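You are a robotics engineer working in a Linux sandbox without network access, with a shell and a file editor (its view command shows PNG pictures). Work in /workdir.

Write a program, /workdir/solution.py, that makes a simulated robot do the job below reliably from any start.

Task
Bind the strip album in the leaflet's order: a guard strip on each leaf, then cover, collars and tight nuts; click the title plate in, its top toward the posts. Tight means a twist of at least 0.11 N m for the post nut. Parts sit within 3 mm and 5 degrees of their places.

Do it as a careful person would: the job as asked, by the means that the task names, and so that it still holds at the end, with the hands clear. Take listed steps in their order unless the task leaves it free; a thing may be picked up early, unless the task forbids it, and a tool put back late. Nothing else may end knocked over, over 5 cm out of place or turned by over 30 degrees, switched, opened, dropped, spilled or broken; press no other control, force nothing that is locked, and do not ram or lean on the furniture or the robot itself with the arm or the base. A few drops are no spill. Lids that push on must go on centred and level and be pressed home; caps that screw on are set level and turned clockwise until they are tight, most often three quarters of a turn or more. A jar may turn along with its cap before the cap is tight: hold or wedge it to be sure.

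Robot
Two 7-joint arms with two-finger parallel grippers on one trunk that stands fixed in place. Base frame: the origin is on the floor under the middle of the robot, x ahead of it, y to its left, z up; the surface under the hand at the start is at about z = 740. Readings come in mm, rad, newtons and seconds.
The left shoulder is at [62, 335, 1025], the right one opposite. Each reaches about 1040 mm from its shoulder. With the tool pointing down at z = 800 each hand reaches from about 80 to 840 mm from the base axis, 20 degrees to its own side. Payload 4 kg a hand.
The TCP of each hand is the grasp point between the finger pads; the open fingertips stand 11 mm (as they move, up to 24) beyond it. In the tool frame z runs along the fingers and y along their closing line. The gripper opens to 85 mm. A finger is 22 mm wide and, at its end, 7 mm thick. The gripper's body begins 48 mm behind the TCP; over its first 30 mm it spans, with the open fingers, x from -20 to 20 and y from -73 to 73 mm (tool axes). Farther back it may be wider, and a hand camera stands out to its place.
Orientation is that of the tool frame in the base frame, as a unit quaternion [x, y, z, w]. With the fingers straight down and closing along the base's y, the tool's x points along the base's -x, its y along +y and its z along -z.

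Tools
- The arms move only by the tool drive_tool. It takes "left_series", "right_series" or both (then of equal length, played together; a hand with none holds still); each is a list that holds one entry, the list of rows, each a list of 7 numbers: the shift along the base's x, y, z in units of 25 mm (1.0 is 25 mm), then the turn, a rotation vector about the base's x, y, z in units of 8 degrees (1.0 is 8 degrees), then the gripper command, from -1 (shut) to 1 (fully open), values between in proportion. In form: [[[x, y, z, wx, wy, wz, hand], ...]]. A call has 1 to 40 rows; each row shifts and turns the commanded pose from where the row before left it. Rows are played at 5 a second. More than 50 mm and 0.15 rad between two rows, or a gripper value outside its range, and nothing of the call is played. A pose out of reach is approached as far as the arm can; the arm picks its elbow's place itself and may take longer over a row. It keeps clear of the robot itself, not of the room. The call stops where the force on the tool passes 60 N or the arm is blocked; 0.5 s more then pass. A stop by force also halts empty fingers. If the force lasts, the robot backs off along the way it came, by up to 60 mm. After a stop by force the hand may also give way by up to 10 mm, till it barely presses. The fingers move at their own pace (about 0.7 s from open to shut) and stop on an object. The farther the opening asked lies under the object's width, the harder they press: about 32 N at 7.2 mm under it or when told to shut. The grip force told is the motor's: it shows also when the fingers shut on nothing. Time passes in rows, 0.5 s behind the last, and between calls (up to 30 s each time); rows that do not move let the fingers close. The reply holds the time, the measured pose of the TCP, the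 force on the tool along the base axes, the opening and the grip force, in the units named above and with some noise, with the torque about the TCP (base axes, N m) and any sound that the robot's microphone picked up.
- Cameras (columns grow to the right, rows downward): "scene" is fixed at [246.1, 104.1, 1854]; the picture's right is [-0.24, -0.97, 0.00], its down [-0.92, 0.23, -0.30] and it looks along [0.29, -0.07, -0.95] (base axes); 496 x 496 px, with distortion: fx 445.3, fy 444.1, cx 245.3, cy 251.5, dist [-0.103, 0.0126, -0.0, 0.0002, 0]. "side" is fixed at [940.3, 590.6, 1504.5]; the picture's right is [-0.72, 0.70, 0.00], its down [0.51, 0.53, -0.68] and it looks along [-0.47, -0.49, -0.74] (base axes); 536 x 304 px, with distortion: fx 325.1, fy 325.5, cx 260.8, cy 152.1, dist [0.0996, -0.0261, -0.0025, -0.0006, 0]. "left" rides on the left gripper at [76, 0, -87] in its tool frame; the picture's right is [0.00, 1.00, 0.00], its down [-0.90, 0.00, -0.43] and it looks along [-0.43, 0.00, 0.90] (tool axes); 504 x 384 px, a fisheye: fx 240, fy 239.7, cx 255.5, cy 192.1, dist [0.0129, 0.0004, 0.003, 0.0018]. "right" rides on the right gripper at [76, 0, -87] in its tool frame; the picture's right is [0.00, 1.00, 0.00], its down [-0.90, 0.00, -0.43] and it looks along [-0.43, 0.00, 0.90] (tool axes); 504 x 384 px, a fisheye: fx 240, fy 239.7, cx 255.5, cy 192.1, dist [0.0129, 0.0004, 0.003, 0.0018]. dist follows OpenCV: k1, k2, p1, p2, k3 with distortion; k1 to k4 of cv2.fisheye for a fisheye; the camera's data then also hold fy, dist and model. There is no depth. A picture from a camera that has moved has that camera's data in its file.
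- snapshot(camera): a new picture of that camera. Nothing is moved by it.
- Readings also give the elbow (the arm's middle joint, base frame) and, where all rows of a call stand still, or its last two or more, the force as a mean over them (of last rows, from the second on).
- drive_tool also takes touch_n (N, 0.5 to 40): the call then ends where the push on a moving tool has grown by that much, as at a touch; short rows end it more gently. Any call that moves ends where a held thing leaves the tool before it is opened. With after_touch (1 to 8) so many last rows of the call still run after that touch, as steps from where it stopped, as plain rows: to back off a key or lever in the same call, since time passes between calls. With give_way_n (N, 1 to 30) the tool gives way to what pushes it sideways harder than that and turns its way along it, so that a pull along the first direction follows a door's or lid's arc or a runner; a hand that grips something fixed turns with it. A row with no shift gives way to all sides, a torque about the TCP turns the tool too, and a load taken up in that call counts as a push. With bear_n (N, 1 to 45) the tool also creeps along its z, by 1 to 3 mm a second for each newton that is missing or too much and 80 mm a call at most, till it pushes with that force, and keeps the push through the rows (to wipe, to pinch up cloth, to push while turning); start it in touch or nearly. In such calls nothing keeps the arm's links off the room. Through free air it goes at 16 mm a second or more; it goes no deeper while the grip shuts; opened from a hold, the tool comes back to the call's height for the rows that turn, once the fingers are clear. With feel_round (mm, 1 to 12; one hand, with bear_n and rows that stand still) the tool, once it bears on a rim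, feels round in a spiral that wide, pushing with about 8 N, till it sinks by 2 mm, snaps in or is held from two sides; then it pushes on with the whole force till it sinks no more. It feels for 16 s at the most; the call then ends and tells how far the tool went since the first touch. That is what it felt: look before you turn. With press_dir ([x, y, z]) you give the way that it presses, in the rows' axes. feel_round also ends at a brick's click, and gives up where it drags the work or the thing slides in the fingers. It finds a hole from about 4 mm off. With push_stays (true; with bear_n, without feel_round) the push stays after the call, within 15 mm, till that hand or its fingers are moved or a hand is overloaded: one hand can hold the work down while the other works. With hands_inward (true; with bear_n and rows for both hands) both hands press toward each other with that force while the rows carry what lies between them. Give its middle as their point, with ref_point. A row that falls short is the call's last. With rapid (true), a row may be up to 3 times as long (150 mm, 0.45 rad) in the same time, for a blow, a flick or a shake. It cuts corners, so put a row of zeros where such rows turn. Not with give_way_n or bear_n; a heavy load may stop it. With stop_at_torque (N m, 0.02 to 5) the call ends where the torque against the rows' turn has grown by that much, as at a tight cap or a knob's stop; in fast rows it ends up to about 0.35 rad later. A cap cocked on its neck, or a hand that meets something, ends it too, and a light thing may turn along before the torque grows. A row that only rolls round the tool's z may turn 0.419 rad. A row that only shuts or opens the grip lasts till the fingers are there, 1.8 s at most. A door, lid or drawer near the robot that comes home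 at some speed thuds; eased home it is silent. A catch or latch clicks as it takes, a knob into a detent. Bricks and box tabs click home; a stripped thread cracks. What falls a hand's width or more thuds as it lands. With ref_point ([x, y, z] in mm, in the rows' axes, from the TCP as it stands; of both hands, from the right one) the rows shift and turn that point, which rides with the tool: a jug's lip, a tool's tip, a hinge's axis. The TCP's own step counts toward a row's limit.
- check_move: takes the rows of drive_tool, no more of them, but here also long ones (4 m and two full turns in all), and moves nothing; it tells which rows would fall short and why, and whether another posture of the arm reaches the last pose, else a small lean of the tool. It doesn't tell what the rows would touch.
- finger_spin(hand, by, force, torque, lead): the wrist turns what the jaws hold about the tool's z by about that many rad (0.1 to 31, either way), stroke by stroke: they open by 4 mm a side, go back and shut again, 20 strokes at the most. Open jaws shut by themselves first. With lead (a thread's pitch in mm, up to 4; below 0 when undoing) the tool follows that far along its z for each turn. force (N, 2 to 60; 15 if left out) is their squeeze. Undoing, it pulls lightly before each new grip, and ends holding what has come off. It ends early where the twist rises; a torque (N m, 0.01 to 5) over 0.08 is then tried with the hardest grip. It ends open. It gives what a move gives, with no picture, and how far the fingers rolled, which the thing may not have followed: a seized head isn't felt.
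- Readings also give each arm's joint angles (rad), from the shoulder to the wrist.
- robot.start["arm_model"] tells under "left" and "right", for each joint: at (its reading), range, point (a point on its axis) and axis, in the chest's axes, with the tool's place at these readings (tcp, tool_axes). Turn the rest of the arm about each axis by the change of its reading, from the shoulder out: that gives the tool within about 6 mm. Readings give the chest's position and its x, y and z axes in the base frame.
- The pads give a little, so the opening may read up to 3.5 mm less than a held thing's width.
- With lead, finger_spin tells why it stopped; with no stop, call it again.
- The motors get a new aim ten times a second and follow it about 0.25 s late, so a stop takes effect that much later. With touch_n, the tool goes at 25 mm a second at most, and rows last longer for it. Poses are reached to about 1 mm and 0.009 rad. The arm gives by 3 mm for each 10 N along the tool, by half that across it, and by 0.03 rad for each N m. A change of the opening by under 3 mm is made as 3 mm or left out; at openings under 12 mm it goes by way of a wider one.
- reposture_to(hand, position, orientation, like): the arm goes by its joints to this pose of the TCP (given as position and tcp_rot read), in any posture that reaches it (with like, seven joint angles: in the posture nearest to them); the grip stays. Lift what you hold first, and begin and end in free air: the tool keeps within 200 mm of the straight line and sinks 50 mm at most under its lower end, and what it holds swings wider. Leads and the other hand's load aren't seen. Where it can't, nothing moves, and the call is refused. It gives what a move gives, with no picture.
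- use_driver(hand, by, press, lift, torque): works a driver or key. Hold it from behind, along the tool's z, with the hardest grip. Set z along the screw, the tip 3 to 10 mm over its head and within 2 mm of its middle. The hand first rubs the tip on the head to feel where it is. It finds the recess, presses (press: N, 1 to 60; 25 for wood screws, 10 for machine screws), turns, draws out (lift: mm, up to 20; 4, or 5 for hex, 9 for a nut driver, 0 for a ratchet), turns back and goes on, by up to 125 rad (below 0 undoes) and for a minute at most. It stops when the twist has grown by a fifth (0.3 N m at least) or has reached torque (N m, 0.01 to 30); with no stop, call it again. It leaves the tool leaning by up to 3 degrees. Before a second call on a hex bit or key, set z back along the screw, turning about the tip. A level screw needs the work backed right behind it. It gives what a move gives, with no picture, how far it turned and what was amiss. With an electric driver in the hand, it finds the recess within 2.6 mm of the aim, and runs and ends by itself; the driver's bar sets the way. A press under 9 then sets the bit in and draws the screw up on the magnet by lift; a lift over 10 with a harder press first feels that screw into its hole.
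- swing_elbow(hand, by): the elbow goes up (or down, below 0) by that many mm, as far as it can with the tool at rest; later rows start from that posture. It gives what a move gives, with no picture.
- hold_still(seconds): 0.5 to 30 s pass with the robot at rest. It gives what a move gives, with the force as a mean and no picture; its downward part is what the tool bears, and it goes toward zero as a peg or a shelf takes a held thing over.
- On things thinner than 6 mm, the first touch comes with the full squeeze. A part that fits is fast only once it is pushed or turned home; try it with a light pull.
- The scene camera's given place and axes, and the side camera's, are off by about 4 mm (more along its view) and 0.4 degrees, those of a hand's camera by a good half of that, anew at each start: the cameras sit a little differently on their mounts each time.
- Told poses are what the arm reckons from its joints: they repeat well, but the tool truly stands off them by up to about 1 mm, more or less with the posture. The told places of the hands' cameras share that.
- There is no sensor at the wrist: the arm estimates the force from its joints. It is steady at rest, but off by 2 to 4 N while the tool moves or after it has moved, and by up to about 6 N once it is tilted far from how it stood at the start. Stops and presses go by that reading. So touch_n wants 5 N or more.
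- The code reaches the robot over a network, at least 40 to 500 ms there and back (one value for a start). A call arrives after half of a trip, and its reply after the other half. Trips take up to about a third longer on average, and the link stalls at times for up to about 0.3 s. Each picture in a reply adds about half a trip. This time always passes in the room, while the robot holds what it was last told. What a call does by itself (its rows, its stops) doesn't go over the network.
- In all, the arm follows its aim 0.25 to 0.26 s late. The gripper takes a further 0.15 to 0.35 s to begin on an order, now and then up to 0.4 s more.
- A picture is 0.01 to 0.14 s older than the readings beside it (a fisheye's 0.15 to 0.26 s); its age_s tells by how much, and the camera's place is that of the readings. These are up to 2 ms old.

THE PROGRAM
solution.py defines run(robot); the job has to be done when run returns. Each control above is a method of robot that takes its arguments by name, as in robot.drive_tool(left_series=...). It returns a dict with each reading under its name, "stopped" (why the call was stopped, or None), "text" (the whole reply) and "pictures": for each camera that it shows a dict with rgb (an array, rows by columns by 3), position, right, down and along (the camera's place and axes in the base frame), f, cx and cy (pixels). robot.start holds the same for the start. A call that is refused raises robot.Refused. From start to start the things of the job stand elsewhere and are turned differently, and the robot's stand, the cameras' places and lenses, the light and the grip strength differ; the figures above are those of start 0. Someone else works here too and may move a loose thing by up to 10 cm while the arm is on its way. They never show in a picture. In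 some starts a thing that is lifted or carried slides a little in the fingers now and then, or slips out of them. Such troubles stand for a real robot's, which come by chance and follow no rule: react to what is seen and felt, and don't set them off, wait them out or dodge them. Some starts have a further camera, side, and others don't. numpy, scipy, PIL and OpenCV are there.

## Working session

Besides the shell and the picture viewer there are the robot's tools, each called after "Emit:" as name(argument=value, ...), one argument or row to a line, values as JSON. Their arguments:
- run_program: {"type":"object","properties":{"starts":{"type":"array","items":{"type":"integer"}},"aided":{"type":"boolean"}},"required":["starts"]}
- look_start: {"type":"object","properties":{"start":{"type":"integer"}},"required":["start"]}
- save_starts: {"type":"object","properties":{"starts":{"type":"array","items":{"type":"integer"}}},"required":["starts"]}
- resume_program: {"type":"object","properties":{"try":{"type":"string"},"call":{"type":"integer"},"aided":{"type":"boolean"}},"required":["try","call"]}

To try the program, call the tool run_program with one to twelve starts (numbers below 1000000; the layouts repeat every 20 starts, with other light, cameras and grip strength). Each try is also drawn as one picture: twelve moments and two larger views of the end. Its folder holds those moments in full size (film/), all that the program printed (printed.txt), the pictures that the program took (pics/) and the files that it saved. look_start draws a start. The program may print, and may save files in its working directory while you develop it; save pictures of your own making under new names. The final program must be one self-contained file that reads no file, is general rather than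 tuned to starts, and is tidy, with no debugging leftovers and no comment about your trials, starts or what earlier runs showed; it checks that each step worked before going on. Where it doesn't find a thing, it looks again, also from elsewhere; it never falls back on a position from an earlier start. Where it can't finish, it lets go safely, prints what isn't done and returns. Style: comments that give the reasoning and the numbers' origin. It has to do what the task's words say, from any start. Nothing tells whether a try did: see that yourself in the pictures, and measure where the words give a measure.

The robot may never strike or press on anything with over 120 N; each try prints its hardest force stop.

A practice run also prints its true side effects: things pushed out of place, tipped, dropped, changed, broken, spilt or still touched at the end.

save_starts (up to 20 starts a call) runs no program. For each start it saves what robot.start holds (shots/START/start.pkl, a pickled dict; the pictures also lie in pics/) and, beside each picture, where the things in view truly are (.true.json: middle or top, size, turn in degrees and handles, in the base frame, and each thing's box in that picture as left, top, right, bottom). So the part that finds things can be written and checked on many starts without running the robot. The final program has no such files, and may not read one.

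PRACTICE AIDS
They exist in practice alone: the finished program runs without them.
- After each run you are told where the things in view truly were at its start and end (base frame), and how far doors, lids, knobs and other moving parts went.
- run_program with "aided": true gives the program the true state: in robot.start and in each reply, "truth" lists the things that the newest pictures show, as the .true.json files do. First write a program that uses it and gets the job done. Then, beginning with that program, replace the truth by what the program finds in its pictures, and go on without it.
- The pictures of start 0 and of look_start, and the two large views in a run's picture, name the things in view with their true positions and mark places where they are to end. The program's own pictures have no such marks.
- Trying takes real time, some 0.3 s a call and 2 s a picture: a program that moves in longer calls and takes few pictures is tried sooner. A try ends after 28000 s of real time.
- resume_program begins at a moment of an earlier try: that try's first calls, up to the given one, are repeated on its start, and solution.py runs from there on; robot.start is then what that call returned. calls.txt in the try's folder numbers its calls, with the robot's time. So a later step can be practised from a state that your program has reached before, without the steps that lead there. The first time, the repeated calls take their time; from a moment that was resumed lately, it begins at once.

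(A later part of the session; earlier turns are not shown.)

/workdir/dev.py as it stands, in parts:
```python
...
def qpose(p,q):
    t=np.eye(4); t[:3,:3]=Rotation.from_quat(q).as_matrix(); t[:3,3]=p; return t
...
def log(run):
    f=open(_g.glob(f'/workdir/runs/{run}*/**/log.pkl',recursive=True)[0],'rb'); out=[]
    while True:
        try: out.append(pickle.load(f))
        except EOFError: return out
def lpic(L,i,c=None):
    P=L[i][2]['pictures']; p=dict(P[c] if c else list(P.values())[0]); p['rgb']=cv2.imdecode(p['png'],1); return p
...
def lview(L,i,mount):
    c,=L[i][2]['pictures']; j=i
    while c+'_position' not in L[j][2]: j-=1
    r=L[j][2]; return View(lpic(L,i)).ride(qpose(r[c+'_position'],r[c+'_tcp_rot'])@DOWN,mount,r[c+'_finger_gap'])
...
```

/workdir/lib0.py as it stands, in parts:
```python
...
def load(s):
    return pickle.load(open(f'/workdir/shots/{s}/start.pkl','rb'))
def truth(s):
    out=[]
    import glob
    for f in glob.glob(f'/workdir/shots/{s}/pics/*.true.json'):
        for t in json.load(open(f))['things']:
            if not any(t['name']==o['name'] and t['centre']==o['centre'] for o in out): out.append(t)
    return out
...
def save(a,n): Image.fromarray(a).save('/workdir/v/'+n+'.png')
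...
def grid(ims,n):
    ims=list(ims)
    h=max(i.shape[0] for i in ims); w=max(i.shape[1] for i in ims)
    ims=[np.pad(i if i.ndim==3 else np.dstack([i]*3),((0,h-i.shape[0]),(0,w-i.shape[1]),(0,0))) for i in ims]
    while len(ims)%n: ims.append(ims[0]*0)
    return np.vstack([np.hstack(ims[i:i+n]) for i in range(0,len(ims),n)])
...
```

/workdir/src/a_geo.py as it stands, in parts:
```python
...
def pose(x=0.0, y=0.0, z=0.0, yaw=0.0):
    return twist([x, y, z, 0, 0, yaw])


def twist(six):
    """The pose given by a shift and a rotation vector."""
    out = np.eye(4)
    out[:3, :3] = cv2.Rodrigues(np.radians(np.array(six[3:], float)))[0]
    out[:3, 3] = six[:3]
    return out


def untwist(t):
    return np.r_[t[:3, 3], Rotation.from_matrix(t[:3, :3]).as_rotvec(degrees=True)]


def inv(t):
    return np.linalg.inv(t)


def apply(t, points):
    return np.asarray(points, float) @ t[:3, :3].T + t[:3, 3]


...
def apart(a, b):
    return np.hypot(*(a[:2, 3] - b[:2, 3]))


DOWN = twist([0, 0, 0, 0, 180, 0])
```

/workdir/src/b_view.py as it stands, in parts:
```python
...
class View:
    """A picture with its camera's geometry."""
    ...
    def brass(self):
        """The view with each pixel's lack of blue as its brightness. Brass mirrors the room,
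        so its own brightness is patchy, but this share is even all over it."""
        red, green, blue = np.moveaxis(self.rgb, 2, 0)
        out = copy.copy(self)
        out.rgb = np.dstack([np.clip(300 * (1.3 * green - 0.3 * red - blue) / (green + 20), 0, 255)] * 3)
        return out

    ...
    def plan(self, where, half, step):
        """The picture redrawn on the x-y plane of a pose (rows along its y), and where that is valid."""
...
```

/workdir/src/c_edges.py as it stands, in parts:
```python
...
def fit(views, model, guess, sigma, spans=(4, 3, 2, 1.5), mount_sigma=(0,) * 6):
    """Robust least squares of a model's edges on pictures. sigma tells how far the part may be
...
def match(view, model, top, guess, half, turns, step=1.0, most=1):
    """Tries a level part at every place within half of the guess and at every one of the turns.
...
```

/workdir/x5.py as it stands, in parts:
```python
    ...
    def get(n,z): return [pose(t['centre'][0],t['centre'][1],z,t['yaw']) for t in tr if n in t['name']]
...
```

```bash
cd /workdir && cat > t3.py <<'EOF'
from dev import *
import glob
def alltruth(s):
    tr=truth(s)
    for d in glob.glob(f'runs/012_start{s}'):
        L=log(d[5:]+'/..//'+d[5:]) if 0 else None
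    return tr
def logx(d):
    f=open(d+'/log.pkl','rb'); out=[]
    while True:
        try: out.append(pickle.load(f))
        except EOFError: return out
TR={}
for s in range(20):
    tr=truth(s)
    if os.path.exists(f'runs/012_start{s}/log.pkl'):
        for n,k,r in logx(f'runs/012_start{s}'):
            for t in r.get('truth') or []:
                if not any(t['name']==o['name'] and np.allclose(t['centre'],o['centre'],atol=3) for o in tr): tr.append(t)
    TR[s]=tr
    def d(p): return '%d/%d'%(np.hypot(p[0]-62,p[1]-335),np.hypot(p[0]-62,p[1]+335))
    b=[t for t in tr if 'back board' in t['name']][0]; B=pose(*b['centre'][:2],740,b['yaw'])
    g=lambda n:[t['centre'] for t in tr if n in t['name']]
    c=[t for t in tr if 'album cover' in t['name']]
    pl=[apply(pose(*t['centre'][:2],0,t['yaw']),(0,-85.6,0)) for t in c]
    print(s,'board',b['centre'][:2],b['yaw'],d(b['centre']),'posts',[d(apply(B,(x,20,0))) for x in (-50,50)],'strips',[d(p) for p in sorted(g('guard strip'))[::5]],'leafmax',max([min(map(int,d(p).split('/'))) for p in g('album leaf')]),'cover',[d(p) for p in g('album cover')],'plate',[d(p) for p in pl],'col',[d(p) for p in g('post collar')],'nut',[d(p) for p in g('post nut')])
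pickle.dump(TR,open('TR.pkl','wb'))
EOF
python t3.py; python - <<'EOF'
import pickle
TR=pickle.load(open('/workdir/TR.pkl','rb'))
for t in TR[3]: print(t['name'],t['centre'],t['size'],t['yaw'])
print(sorted({t['name'] for s in TR for t in TR[s]}))
EOF
```

```text
0 board [584.0, -2.0] -173.0 621/619 posts ['672/656', '597/565'] strips ['355/787', '579/909'] leafmax 575 cover ['854/427'] plate ['784/346'] col ['778/651', '632/796'] nut []
1 board [490.0, -70.0] -119.0 589/503 posts ['598/556', '622/471'] strips ['388/746', '612/884'] leafmax 659 cover ['905/453'] plate ['848/367'] col ['296/679', '680/655'] nut []
2 board [576.0, -25.0] 178.0 627/600 posts ['680/632', '598/547'] strips ['358/831', '580/956'] leafmax 631 cover ['867/502'] plate ['837/420'] col ['390/730', '524/531', '368/717', '346/705', '313/689'] nut []
3 board [475.0, -8.0] -88.0 536/526 posts ['520/573', '585/515'] strips ['215/726', '438/802'] leafmax 482 cover ['863/551'] plate ['811/465'] col ['560/272', '668/203'] nut []
4 board [534.0, 25.0] -105.0 564/593 posts ['570/645', '600/568'] strips ['314/796', '536/907'] leafmax 519 cover ['918/581'] plate ['842/501'] col ['638/671', '424/493'] nut []
5 board [440.0, 29.0] -92.0 486/524 posts ['475/574', '533/505'] strips ['354/835', '566/918'] leafmax 444 cover ['849/466'] plate ['788/382'] col ['478/648', '451/470'] nut []
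6 board [603.0, 26.0] 77.0 623/650 posts ['620/600', '590/674'] strips ['455/877', '669/979'] leafmax 628 cover ['965/681'] plate ['884/605'] col ['792/528', '396/653'] nut []
7 board [488.0, 12.0] -86.0 534/549 posts ['519/595', '583/539'] strips ['344/781', '567/940'] leafmax 537 cover ['856/504'] plate ['848/432'] col ['567/652', '457/492'] nut []
8 board [566.0, 12.0] -19.0 598/611 posts ['545/600', '643/658'] strips ['364/814', '589/958'] leafmax 624 cover ['947/711'] plate ['876/627'] col ['570/677', '483/489'] nut []
9 board [466.0, 61.0] -94.0 488/565 posts ['483/616', '531/543'] strips ['292/844', '504/939'] leafmax 552 cover ['796/485'] plate ['731/405'] col ['319/554', '420/471'] nut []
10 board [455.0, 30.0] -90.0 497/536 posts ['485/585', '544/519'] strips ['204/772', '422/859'] leafmax 485 cover ['796/408'] plate ['735/326'] col ['424/405', '548/256'] nut []
11 board [403.0, 18.0] 92.0 465/490 posts ['489/442', '416/513'] strips ['409/838', '630/956'] leafmax 583 cover ['803/404'] plate ['746/320'] col ['534/637', '608/691'] nut []
12 board [697.0, -25.0] -72.0 729/706 posts ['708/734', '780/721'] strips ['493/867', '710/969'] leafmax 676 cover ['1018/727'] plate ['969/644'] col ['741/876', '488/566'] nut []
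13 board [589.0, 38.0] -83.0 604/645 posts ['593/687', '651/641'] strips ['361/797', '585/920'] leafmax 633 cover ['947/649'] plate ['888/563'] col ['484/480', '726/368'] nut []
14 board [526.0, 11.0] -152.0 565/578 posts ['607/625', '563/526'] strips ['370/832', '591/944'] leafmax 536 cover ['827/426'] plate ['758/347'] col ['810/547', '448/507'] nut []
15 board [622.0, 49.0] -88.0 628/679 posts ['624/723', '671/671'] strips ['555/927', '776/1061'] leafmax 678 cover ['854/519'] plate ['850/449'] col ['705/397', '749/743'] nut []
16 board [578.0, -69.0] -97.0 655/580 posts ['648/625', '699/571'] strips ['378/726', '600/871'] leafmax 622 cover ['967/565'] plate ['906/480'] col ['627/495', '613/397'] nut []
17 board [594.0, -69.0] -97.0 668/594 posts ['662/639', '711/586'] strips ['453/795', '677/928'] leafmax 641 cover ['983/611'] plate ['958/537'] col ['566/470', '900/626'] nut []
18 board [410.0, -41.0] -170.0 512/455 posts ['557/490', '504/402'] strips ['400/715', '617/883'] leafmax 539 cover ['868/429'] plate ['866/364'] col ['573/402', '384/436'] nut []
19 board [475.0, -78.0] -39.0 584/486 posts ['532/491', '632/523'] strips ['298/715', '523/831'] leafmax 539 cover ['926/507'] plate ['849/428'] col ['511/341', '431/397'] nut []
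album back board [475.0, -8.0, 773.0] [150.0, 60.0, 66.0] -88.0
yellow album leaf [520.0, -202.0, 753.0] [144.0, 56.0, 6.0] -93.0
guard strip [276.0, 359.0, 752.0] [144.0, 15.0, 4.0] -96.0
blue album leaf [342.0, 158.0, 753.0] [144.0, 56.0, 6.0] -86.0
guard strip [321.0, 355.0, 752.0] [144.0, 15.0, 4.0] -96.0
red album leaf [433.0, -198.0, 753.0] [144.0, 56.0, 6.0] -93.0
guard strip [366.0, 351.0, 752.0] [144.0, 15.0, 4.0] -96.0
green album leaf [516.0, 171.0, 753.0] [144.0, 56.0, 6.0] -86.0
guard strip [411.0, 346.0, 752.0] [144.0, 15.0, 4.0] -96.0
orange album leaf [346.0, -194.0, 753.0] [144.0, 56.0, 6.0] -93.0
guard strip [456.0, 342.0, 752.0] [144.0, 15.0, 4.0] -96.0
purple album leaf [429.0, 165.0, 753.0] [144.0, 56.0, 6.0] -86.0
guard strip [500.0, 338.0, 752.0] [144.0, 15.0, 4.0] -96.0
album cover [613.0, -330.0, 753.0] [150.0, 58.0, 7.0] -90.0
post collar [286.0, -179.0, 743.0] [18.0, 18.0, 6.0] -173.0
post collar [263.0, -303.0, 743.0] [18.0, 18.0, 6.0] -43.0
['album back board', 'album cover', 'blue album leaf', 'green album leaf', 'guard strip', 'orange album leaf', 'post collar', 'purple album leaf', 'red album leaf', 'title plate', 'yellow album leaf']
```

```bash
cd /workdir && cat >> dev.py <<'EOF'
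def log(run):
    f=open(f'/workdir/runs/{run}/log.pkl','rb'); out=[]
    while True:
        try: out.append(pickle.load(f))
        except Exception: return out
def snaps(L): return [i for i,(n,k,r) in enumerate(L) if n=='snapshot']
def mount0(L,h):
    r=L[0][2]; return inv(qpose(r[h+'_position'],r[h+'_tcp_rot'])@DOWN)@View(lpic(L,0,h)).pose
EOF
python -c "
from dev import *
ims=[]
for s in (0,1,2,4,5,6,7,8,9):
    L=log(f'012_start{s}')
    i=[i for i in snaps(L) if L[i][1]['camera']=='scene'][0]
    v=View(lpic(L,i)); im,ok=v.plan(pose(560,0,745,90)@twist([0,0,0,0,180,0]),(640,400),2); ims.append(im.astype(np.uint8))
save(grid(ims,3),'a')
ims=[]
for s in (3,10,11,12,13,14,15,16,17,18,19):
    v=View(load(s)['pictures']['scene']); im,ok=v.plan(pose(560,0,745,90)@twist([0,0,0,0,180,0]),(640,400),2); ims.append(im.astype(np.uint8))
save(grid(ims,3),'b')
"
```

```text
(no output)
```

View /workdir/v/a.png

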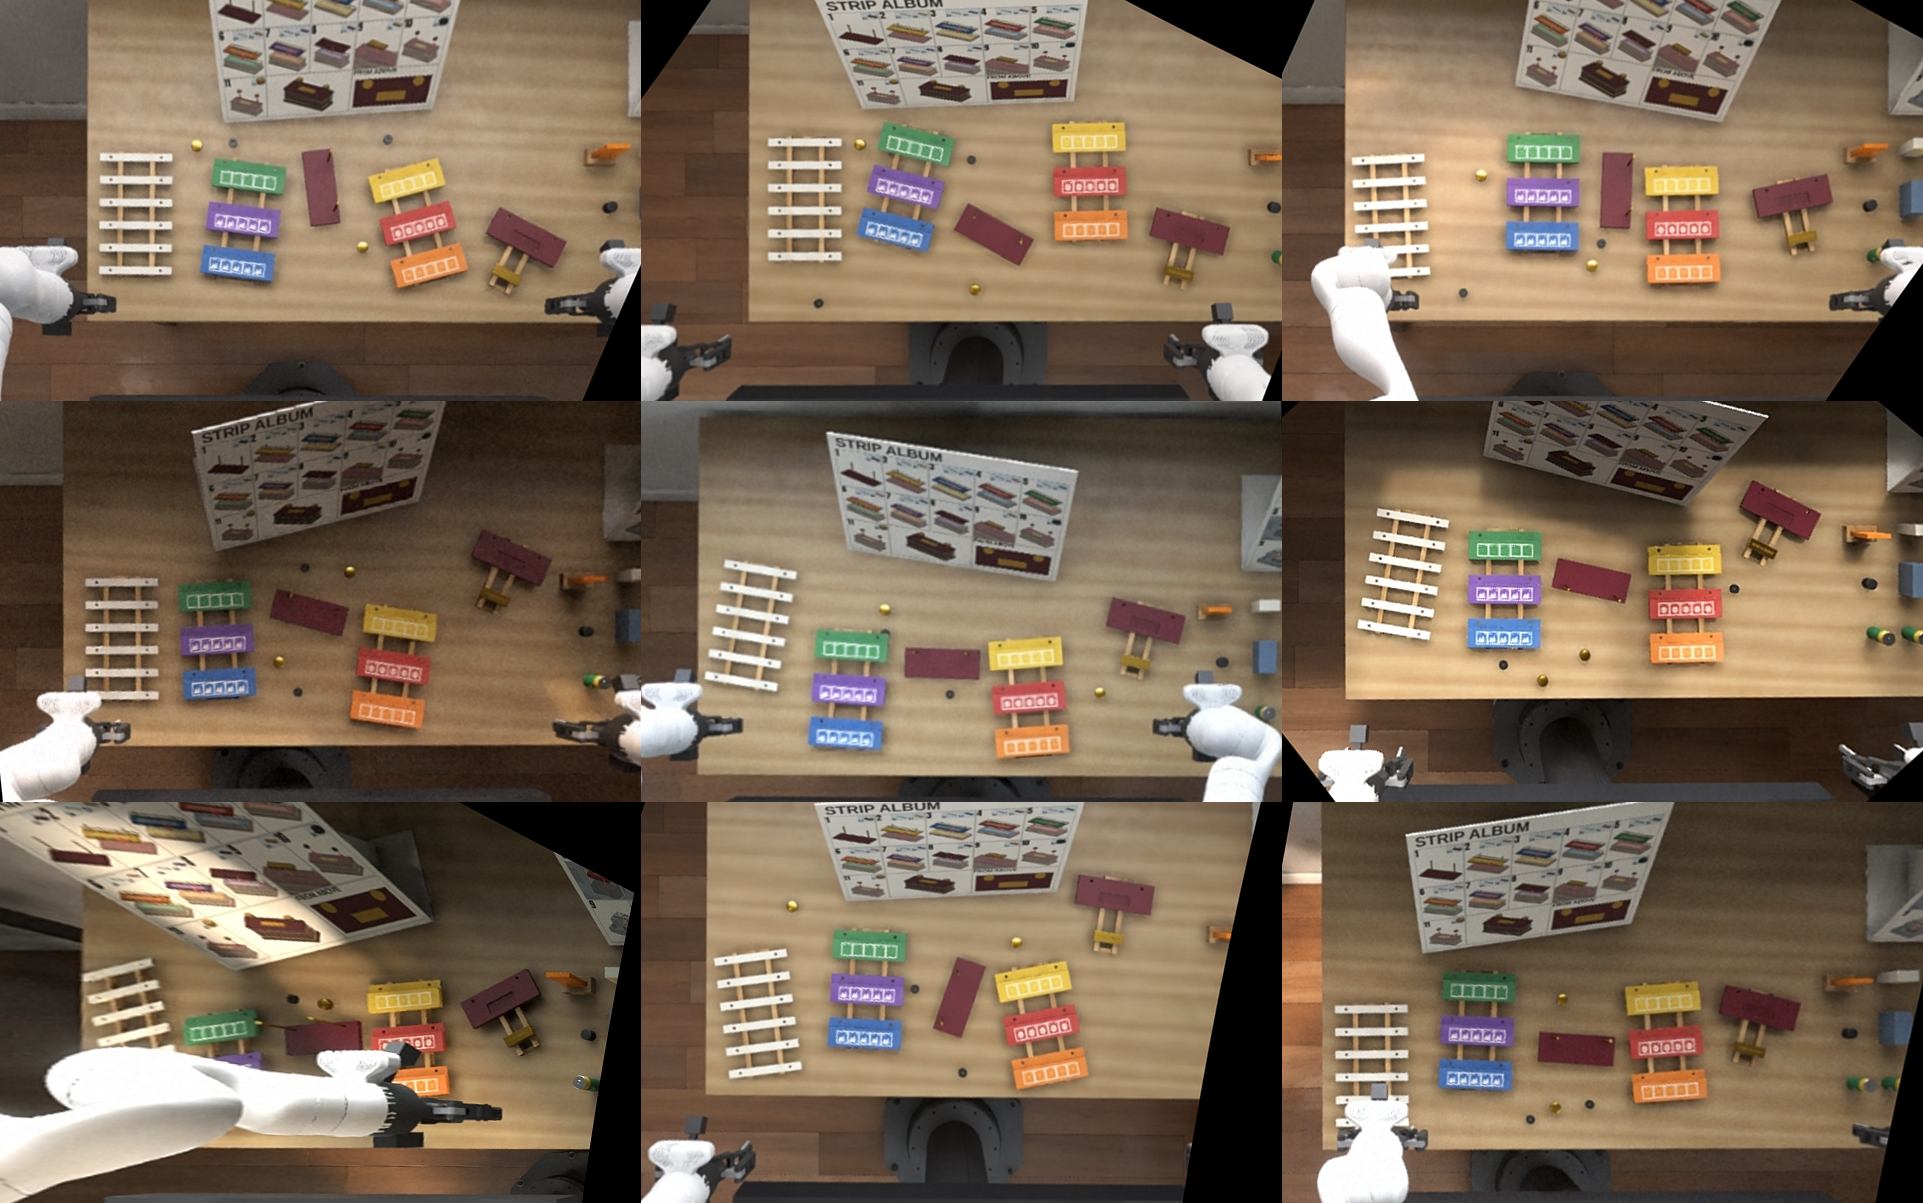

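View /workdir/v/b.png

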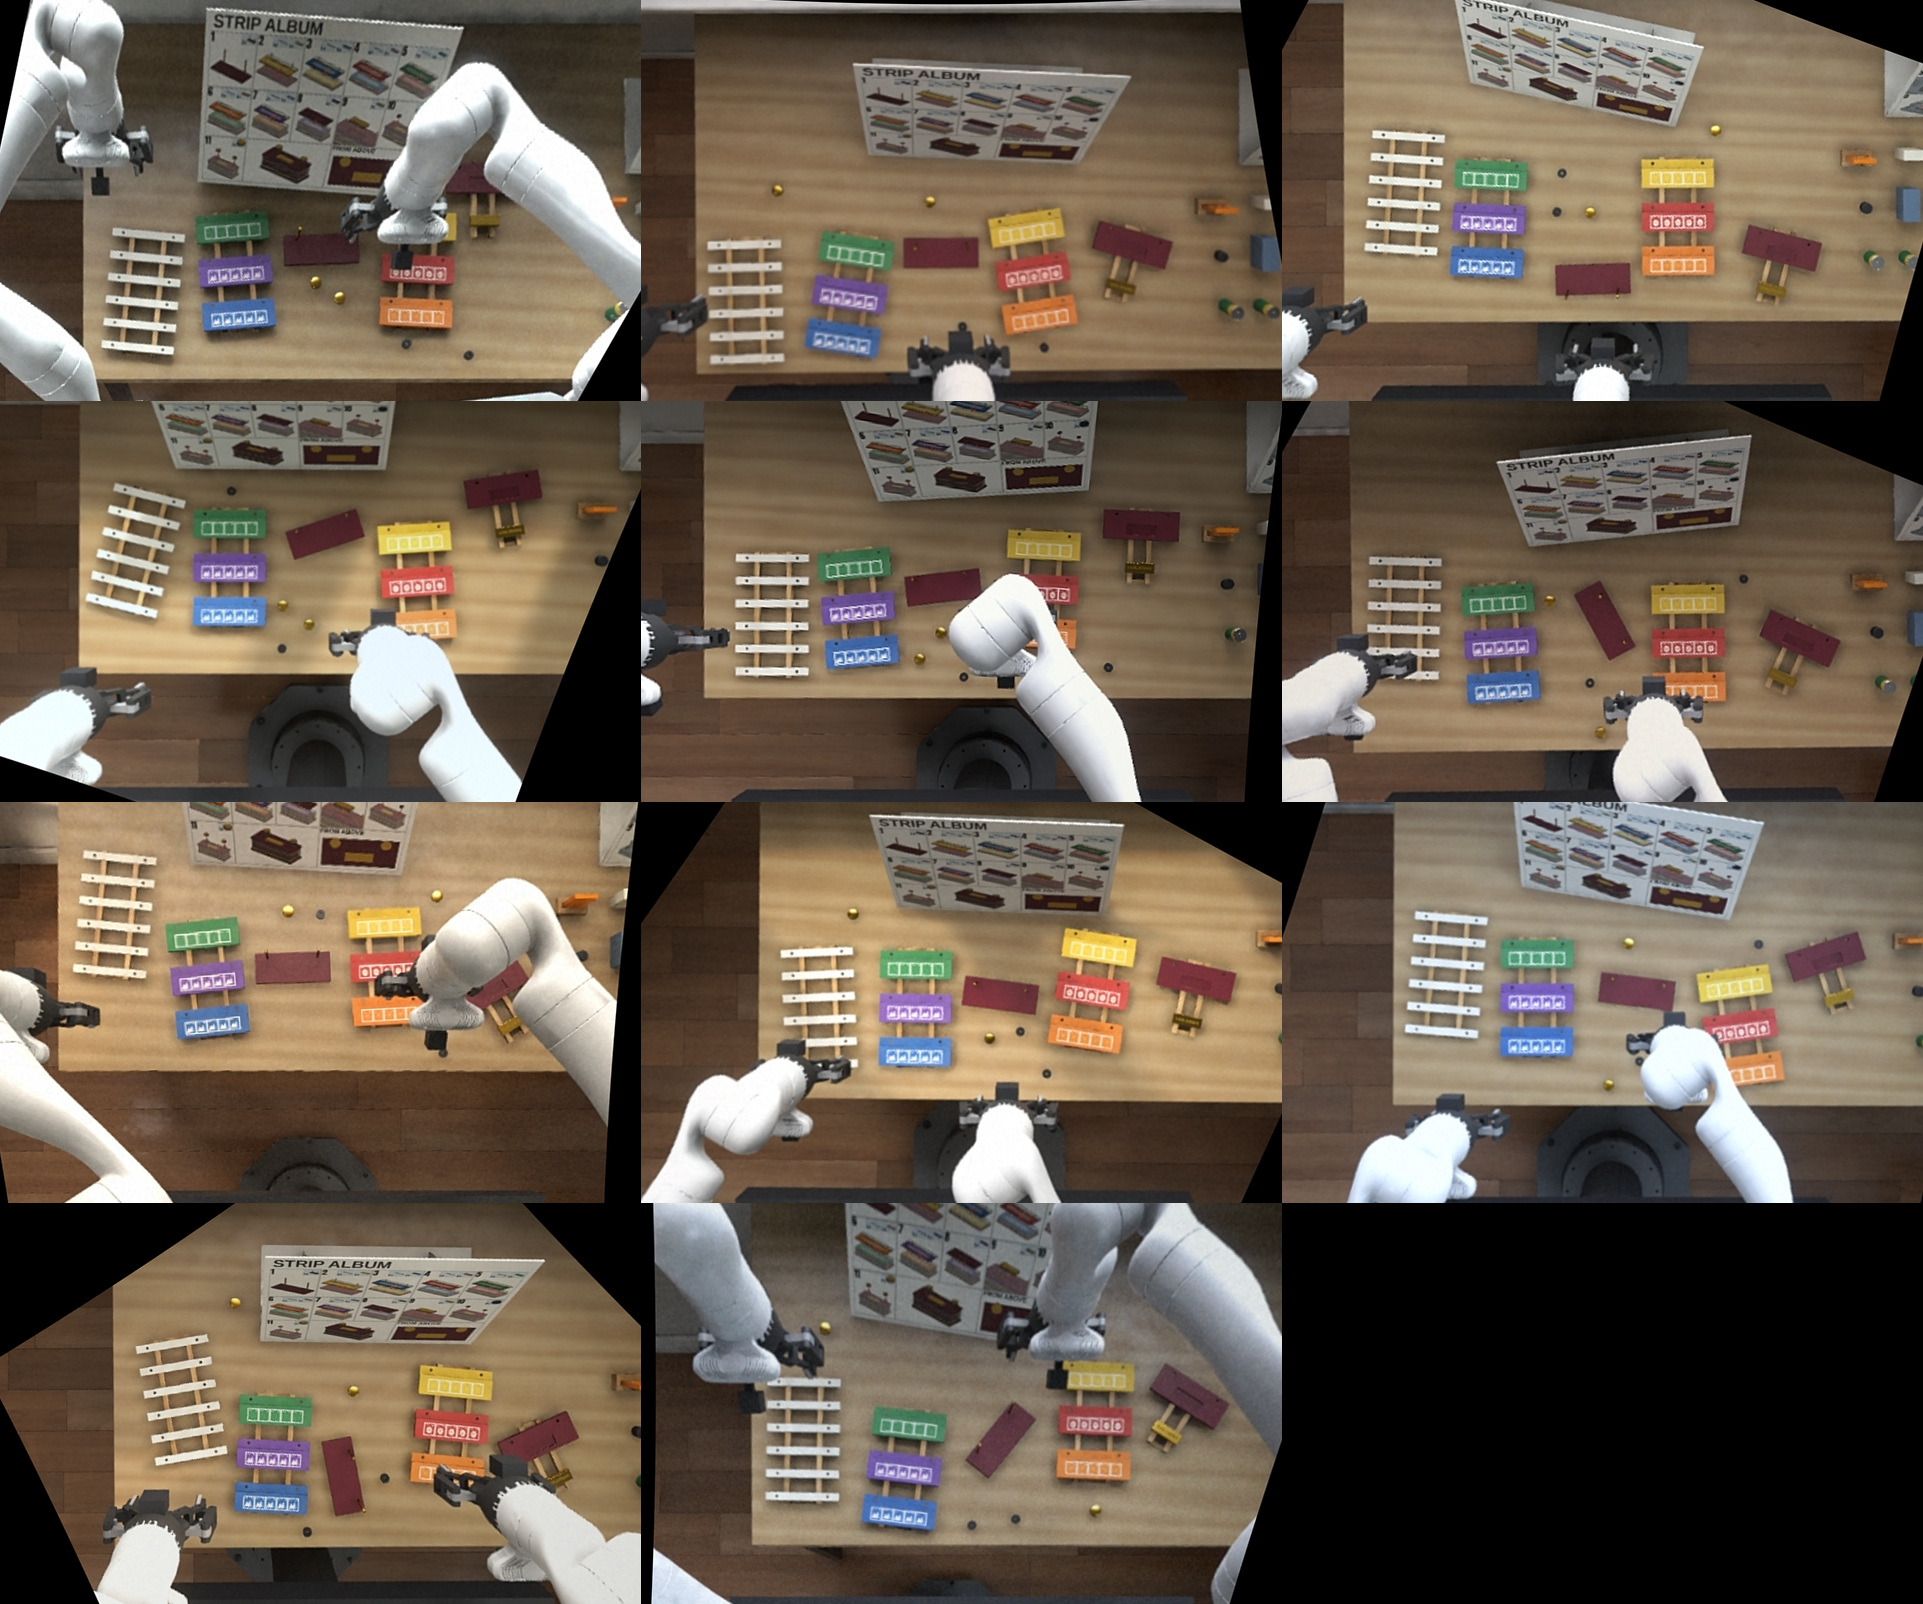

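```bash
cd /workdir && python -c "
from dev import *
ims=[]
for s in (0,1,2,3,4,5,6,7,8,9,12,15):
    L=log(f'012_start{s}')
    for h,y in (('left',230),('right',-260)):
        for i in snaps(L):
            if L[i][1]['camera']==h:
                v=lview(L,i,mount0(L,h))
                if abs(v.hand[1,3]-y)<2 and v.hand[2,3]>950: ims.append(v.rgb.astype(np.uint8)[:,10:-10])
save(grid(ims,4),'a')
"
```

```text
(no output)
```

View /workdir/v/a.png

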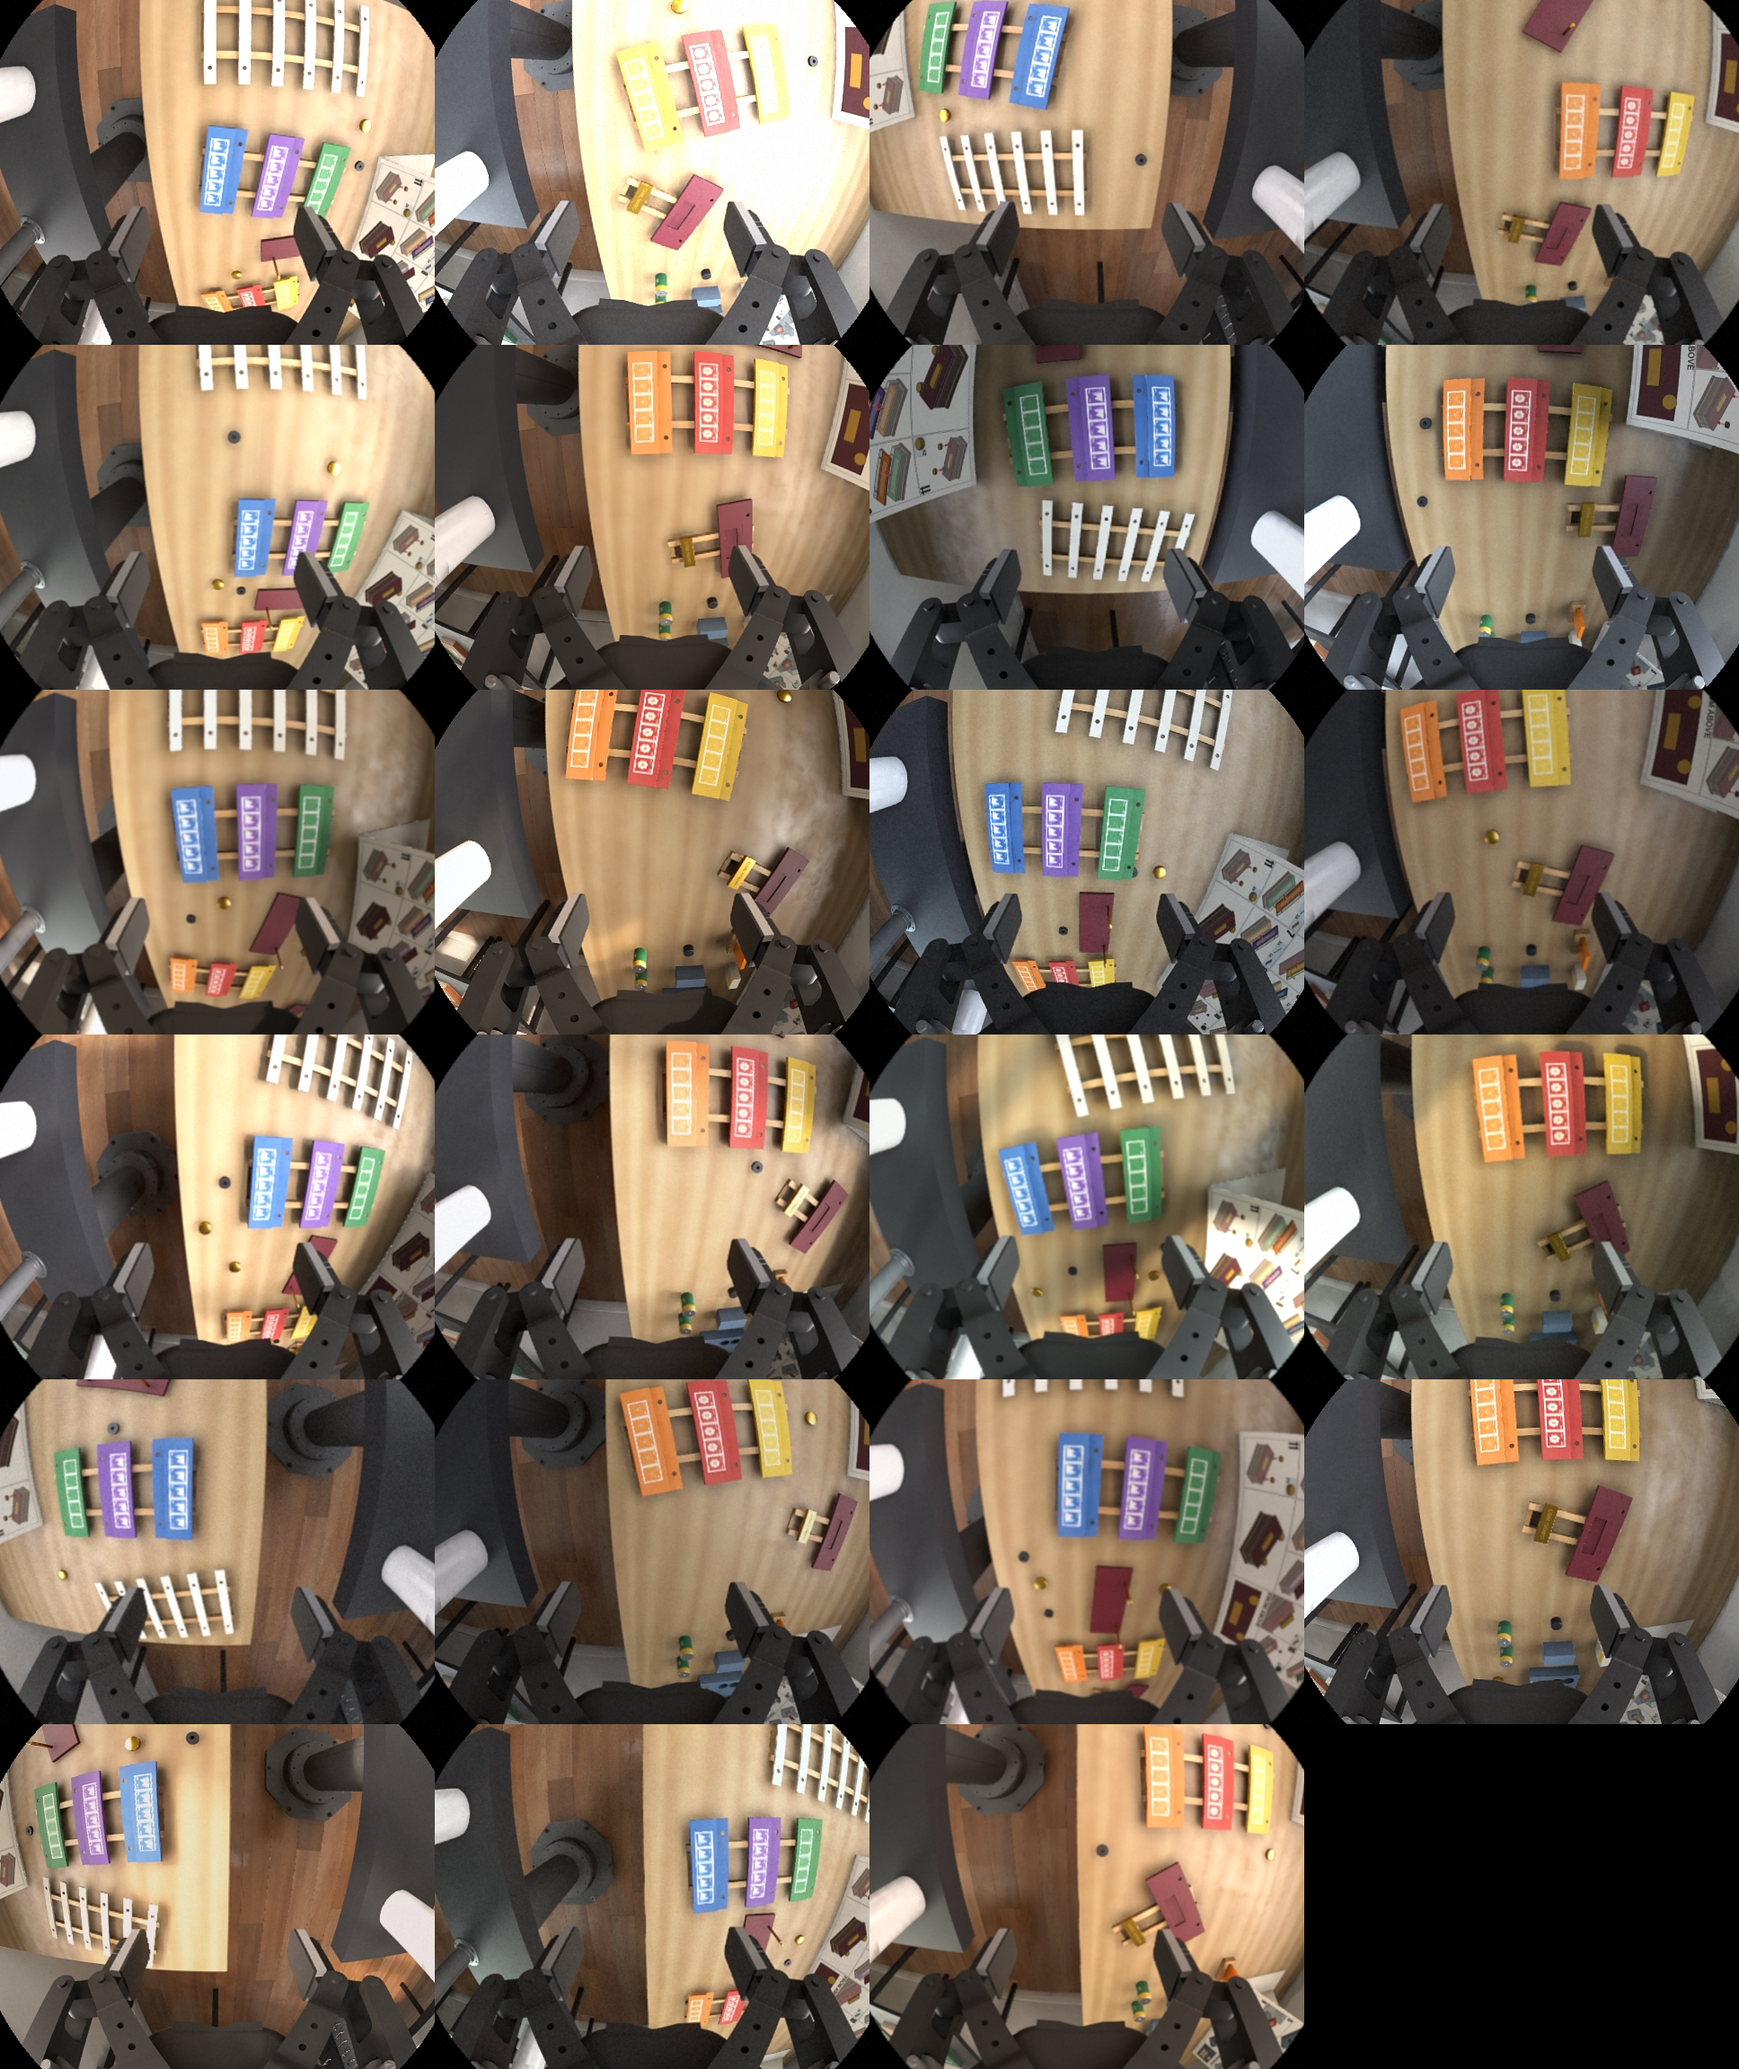

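```bash
cd /workdir && cat > t4.py <<'EOF'
from dev import *
TR=pickle.load(open('TR.pkl','rb'))
ims=[];keep=[]
for s in (0,1,2,3,4,5,6,7,8,9,15):
    L=log(f'012_start{s}')
    c=[t for t in TR[s] if 'album cover' in t['name']][0]; P=pose(*c['centre'][:2],750,c['yaw'])@pose(0,-85.6)
    for i in snaps(L):
        if L[i][1]['camera']=='right':
            v=lview(L,i,mount0(L,'right'))
            if v.hand[2,3]<820 and apart(v.hand,P)<90:
                sc,T=match(v,plate_edges,9,P,8,range(-4,5,2))[0]
                f=fit([v.brass()],plate_edges,T,[3,3,2,0,0,3]); g=fit([v],plate_edges,T,[3,3,2,0,0,3])
                print(s,i,round(sc,2),round(f.support,2),untwist(inv(P)@f.pose).round(1),round(g.support,2),untwist(inv(P)@g.pose).round(1))
                im,ok=v.plan(f.pose@pose(z=9),(36,15),.2); ims.append(im[::-1].astype(np.uint8)); keep.append((s,i,f.pose))
save(grid(ims,3),'a'); pickle.dump(keep,open('plates.pkl','wb'))
EOF
python t4.py
```

```text
0 43 0.71 0.82 [ 3.1  1.3 -0.5  0.   0.  -0.3] 0.92 [ 2.2  4.1  1.   0.   0.  -0.2]
0 45 0.65 0.62 [ 2.1  3.  -1.7  0.   0.  -0.3] 0.72 [3.1 4.1 0.1 0.  0.  0.3]
0 47 0.81 0.81 [ 4.5  3.7  1.1  0.   0.  -0.7] 0.9 [ 4.3  3.9  0.6  0.   0.  -0.3]
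1 43 0.6 0.74 [-0.4  2.3 -0.7  0.   0.  -0.4] 0.96 [-1.8  3.9  0.3  0.   0.  -0.2]
1 45 0.79 0.72 [-0.2  3.  -1.4  0.   0.  -0.3] 0.93 [-1.3  3.4 -2.   0.   0.   0.5]
1 47 0.77 0.83 [ 0.1  2.8 -0.9  0.   0.  -0.3] 0.83 [-0.4  3.2 -1.1  0.   0.  -0. ]
2 45 0.64 0.47 [ 2.7 -1.7 -0.7  0.   0.  -1.1] 0.92 [ 2.4 -1.9 -1.6  0.   0.  -0.1]
2 47 0.68 0.74 [ 3.9 -4.1 -0.2  0.   0.  -0.8] 0.91 [ 5.  -3.3  0.9  0.   0.  -0.5]
2 49 0.64 0.67 [ 2.1 -4.  -0.9  0.   0.  -0.1] 0.74 [ 1.5 -3.5 -1.9  0.   0.   0.2]
3 43 0.62 0.74 [ 1.7  2.3 -0.2  0.   0.  -0.3] 0.83 [ 0.   3.7 -0.6  0.   0.  -0.5]
3 45 0.68 0.79 [ 2.6  1.3 -1.8  0.   0.  -0.7] 0.93 [ 0.9  1.8 -3.5  0.   0.   0.4]
3 47 0.68 0.67 [ 2.   0.8 -2.8  0.   0.  -0.3] 0.97 [ 1.9  0.8 -2.9  0.   0.  -0.1]
4 45 0.59 0.82 [-1.2  3.1  0.2  0.   0.   0.2] 0.94 [-1.7  3.3  0.6  0.   0.   0.1]
4 47 0.77 0.91 [-0.8  3.6 -1.9  0.   0.   0.1] 0.72 [-1.1  3.2 -1.2  0.   0.  -0. ]
4 49 0.76 0.86 [-2.5  3.6  0.6  0.   0.   0.5] 0.95 [-2.5  3.6  0.8  0.   0.   0.2]
5 47 0.55 0.68 [-1.5  2.7 -0.1  0.   0.  -0.5] 0.84 [-2.8  4.1 -0.7  0.   0.  -0.6]
5 49 0.73 0.74 [-1.   1.5 -2.5  0.   0.  -1. ] 0.93 [ 2.2  2.   1.   0.   0.  -0.4]
5 51 0.64 0.67 [ 0.9  1.6  0.8  0.   0.  -0.6] 0.84 [-1.3  1.5 -2.4  0.   0.  -0.3]
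6 45 0.62 0.67 [ 0.6 -1.8 -2.1  0.   0.  -0.8] 0.63 [ 2.8 -1.3  0.5  0.   0.  -3.6]
6 47 0.79 0.86 [ 0.8  0.  -1.6  0.   0.   0.5] 0.88 [ 2.3 -0.   0.7  0.   0.   0.8]
6 49 0.8 0.9 [2.3 0.1 0.2 0.  0.  0.2] 0.97 [ 2.5 -0.   1.4  0.   0.   0.3]
7 47 0.6 0.79 [-3.1  2.1  0.3  0.   0.   0.1] 0.98 [-4.5  3.9  0.1  0.   0.  -0.2]
7 49 0.73 0.79 [-0.3  2.9  1.3  0.   0.  -1.1] 0.79 [-3.3  3.2 -1.7  0.   0.  -1.9]
7 51 0.72 0.9 [-2.2  2.4 -1.5  0.   0.  -0.8] 0.83 [-2.   2.3 -0.7  0.   0.  -0.9]
8 45 0.62 0.74 [ 1.8  0.6 -0.   0.   0.   0.1] 0.89 [0.7 3.2 1.3 0.  0.  0.1]
8 47 0.82 0.74 [ 0.6  3.  -1.9  0.   0.  -0.6] 0.83 [1.9 3.7 0.1 0.  0.  0.1]
8 49 0.81 0.84 [ 3.8  2.9  1.9  0.   0.  -0.2] 0.88 [3.3 3.3 1.7 0.  0.  0.2]
9 47 0.59 0.72 [-3.2  3.   0.1  0.   0.  -0.7] 0.95 [-4.6  4.8 -0.2  0.   0.  -0.6]
9 49 0.73 0.83 [-3.8  3.9 -2.9  0.   0.  -0.6] 0.93 [-2.6  3.8 -1.2  0.   0.  -0.4]
9 51 0.77 0.97 [-2.9  3.4 -1.9  0.   0.  -0.5] 0.98 [-2.8  3.3 -1.4  0.   0.  -0.5]
15 41 0.53 0.71 [-3.1  3.8 -1.   0.   0.  -0.7] 0.91 [-3.3  4.3 -0.9  0.   0.  -0.2]
15 43 0.72 0.83 [-2.9  3.  -3.2  0.   0.  -0.3] 0.79 [-0.3  2.9 -0.6  0.   0.  -0.2]
15 45 0.69 0.88 [-2.8  2.5 -3.1  0.   0.  -0.1] 0.88 [-2.6  2.4 -2.5  0.   0.  -0.1]
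```

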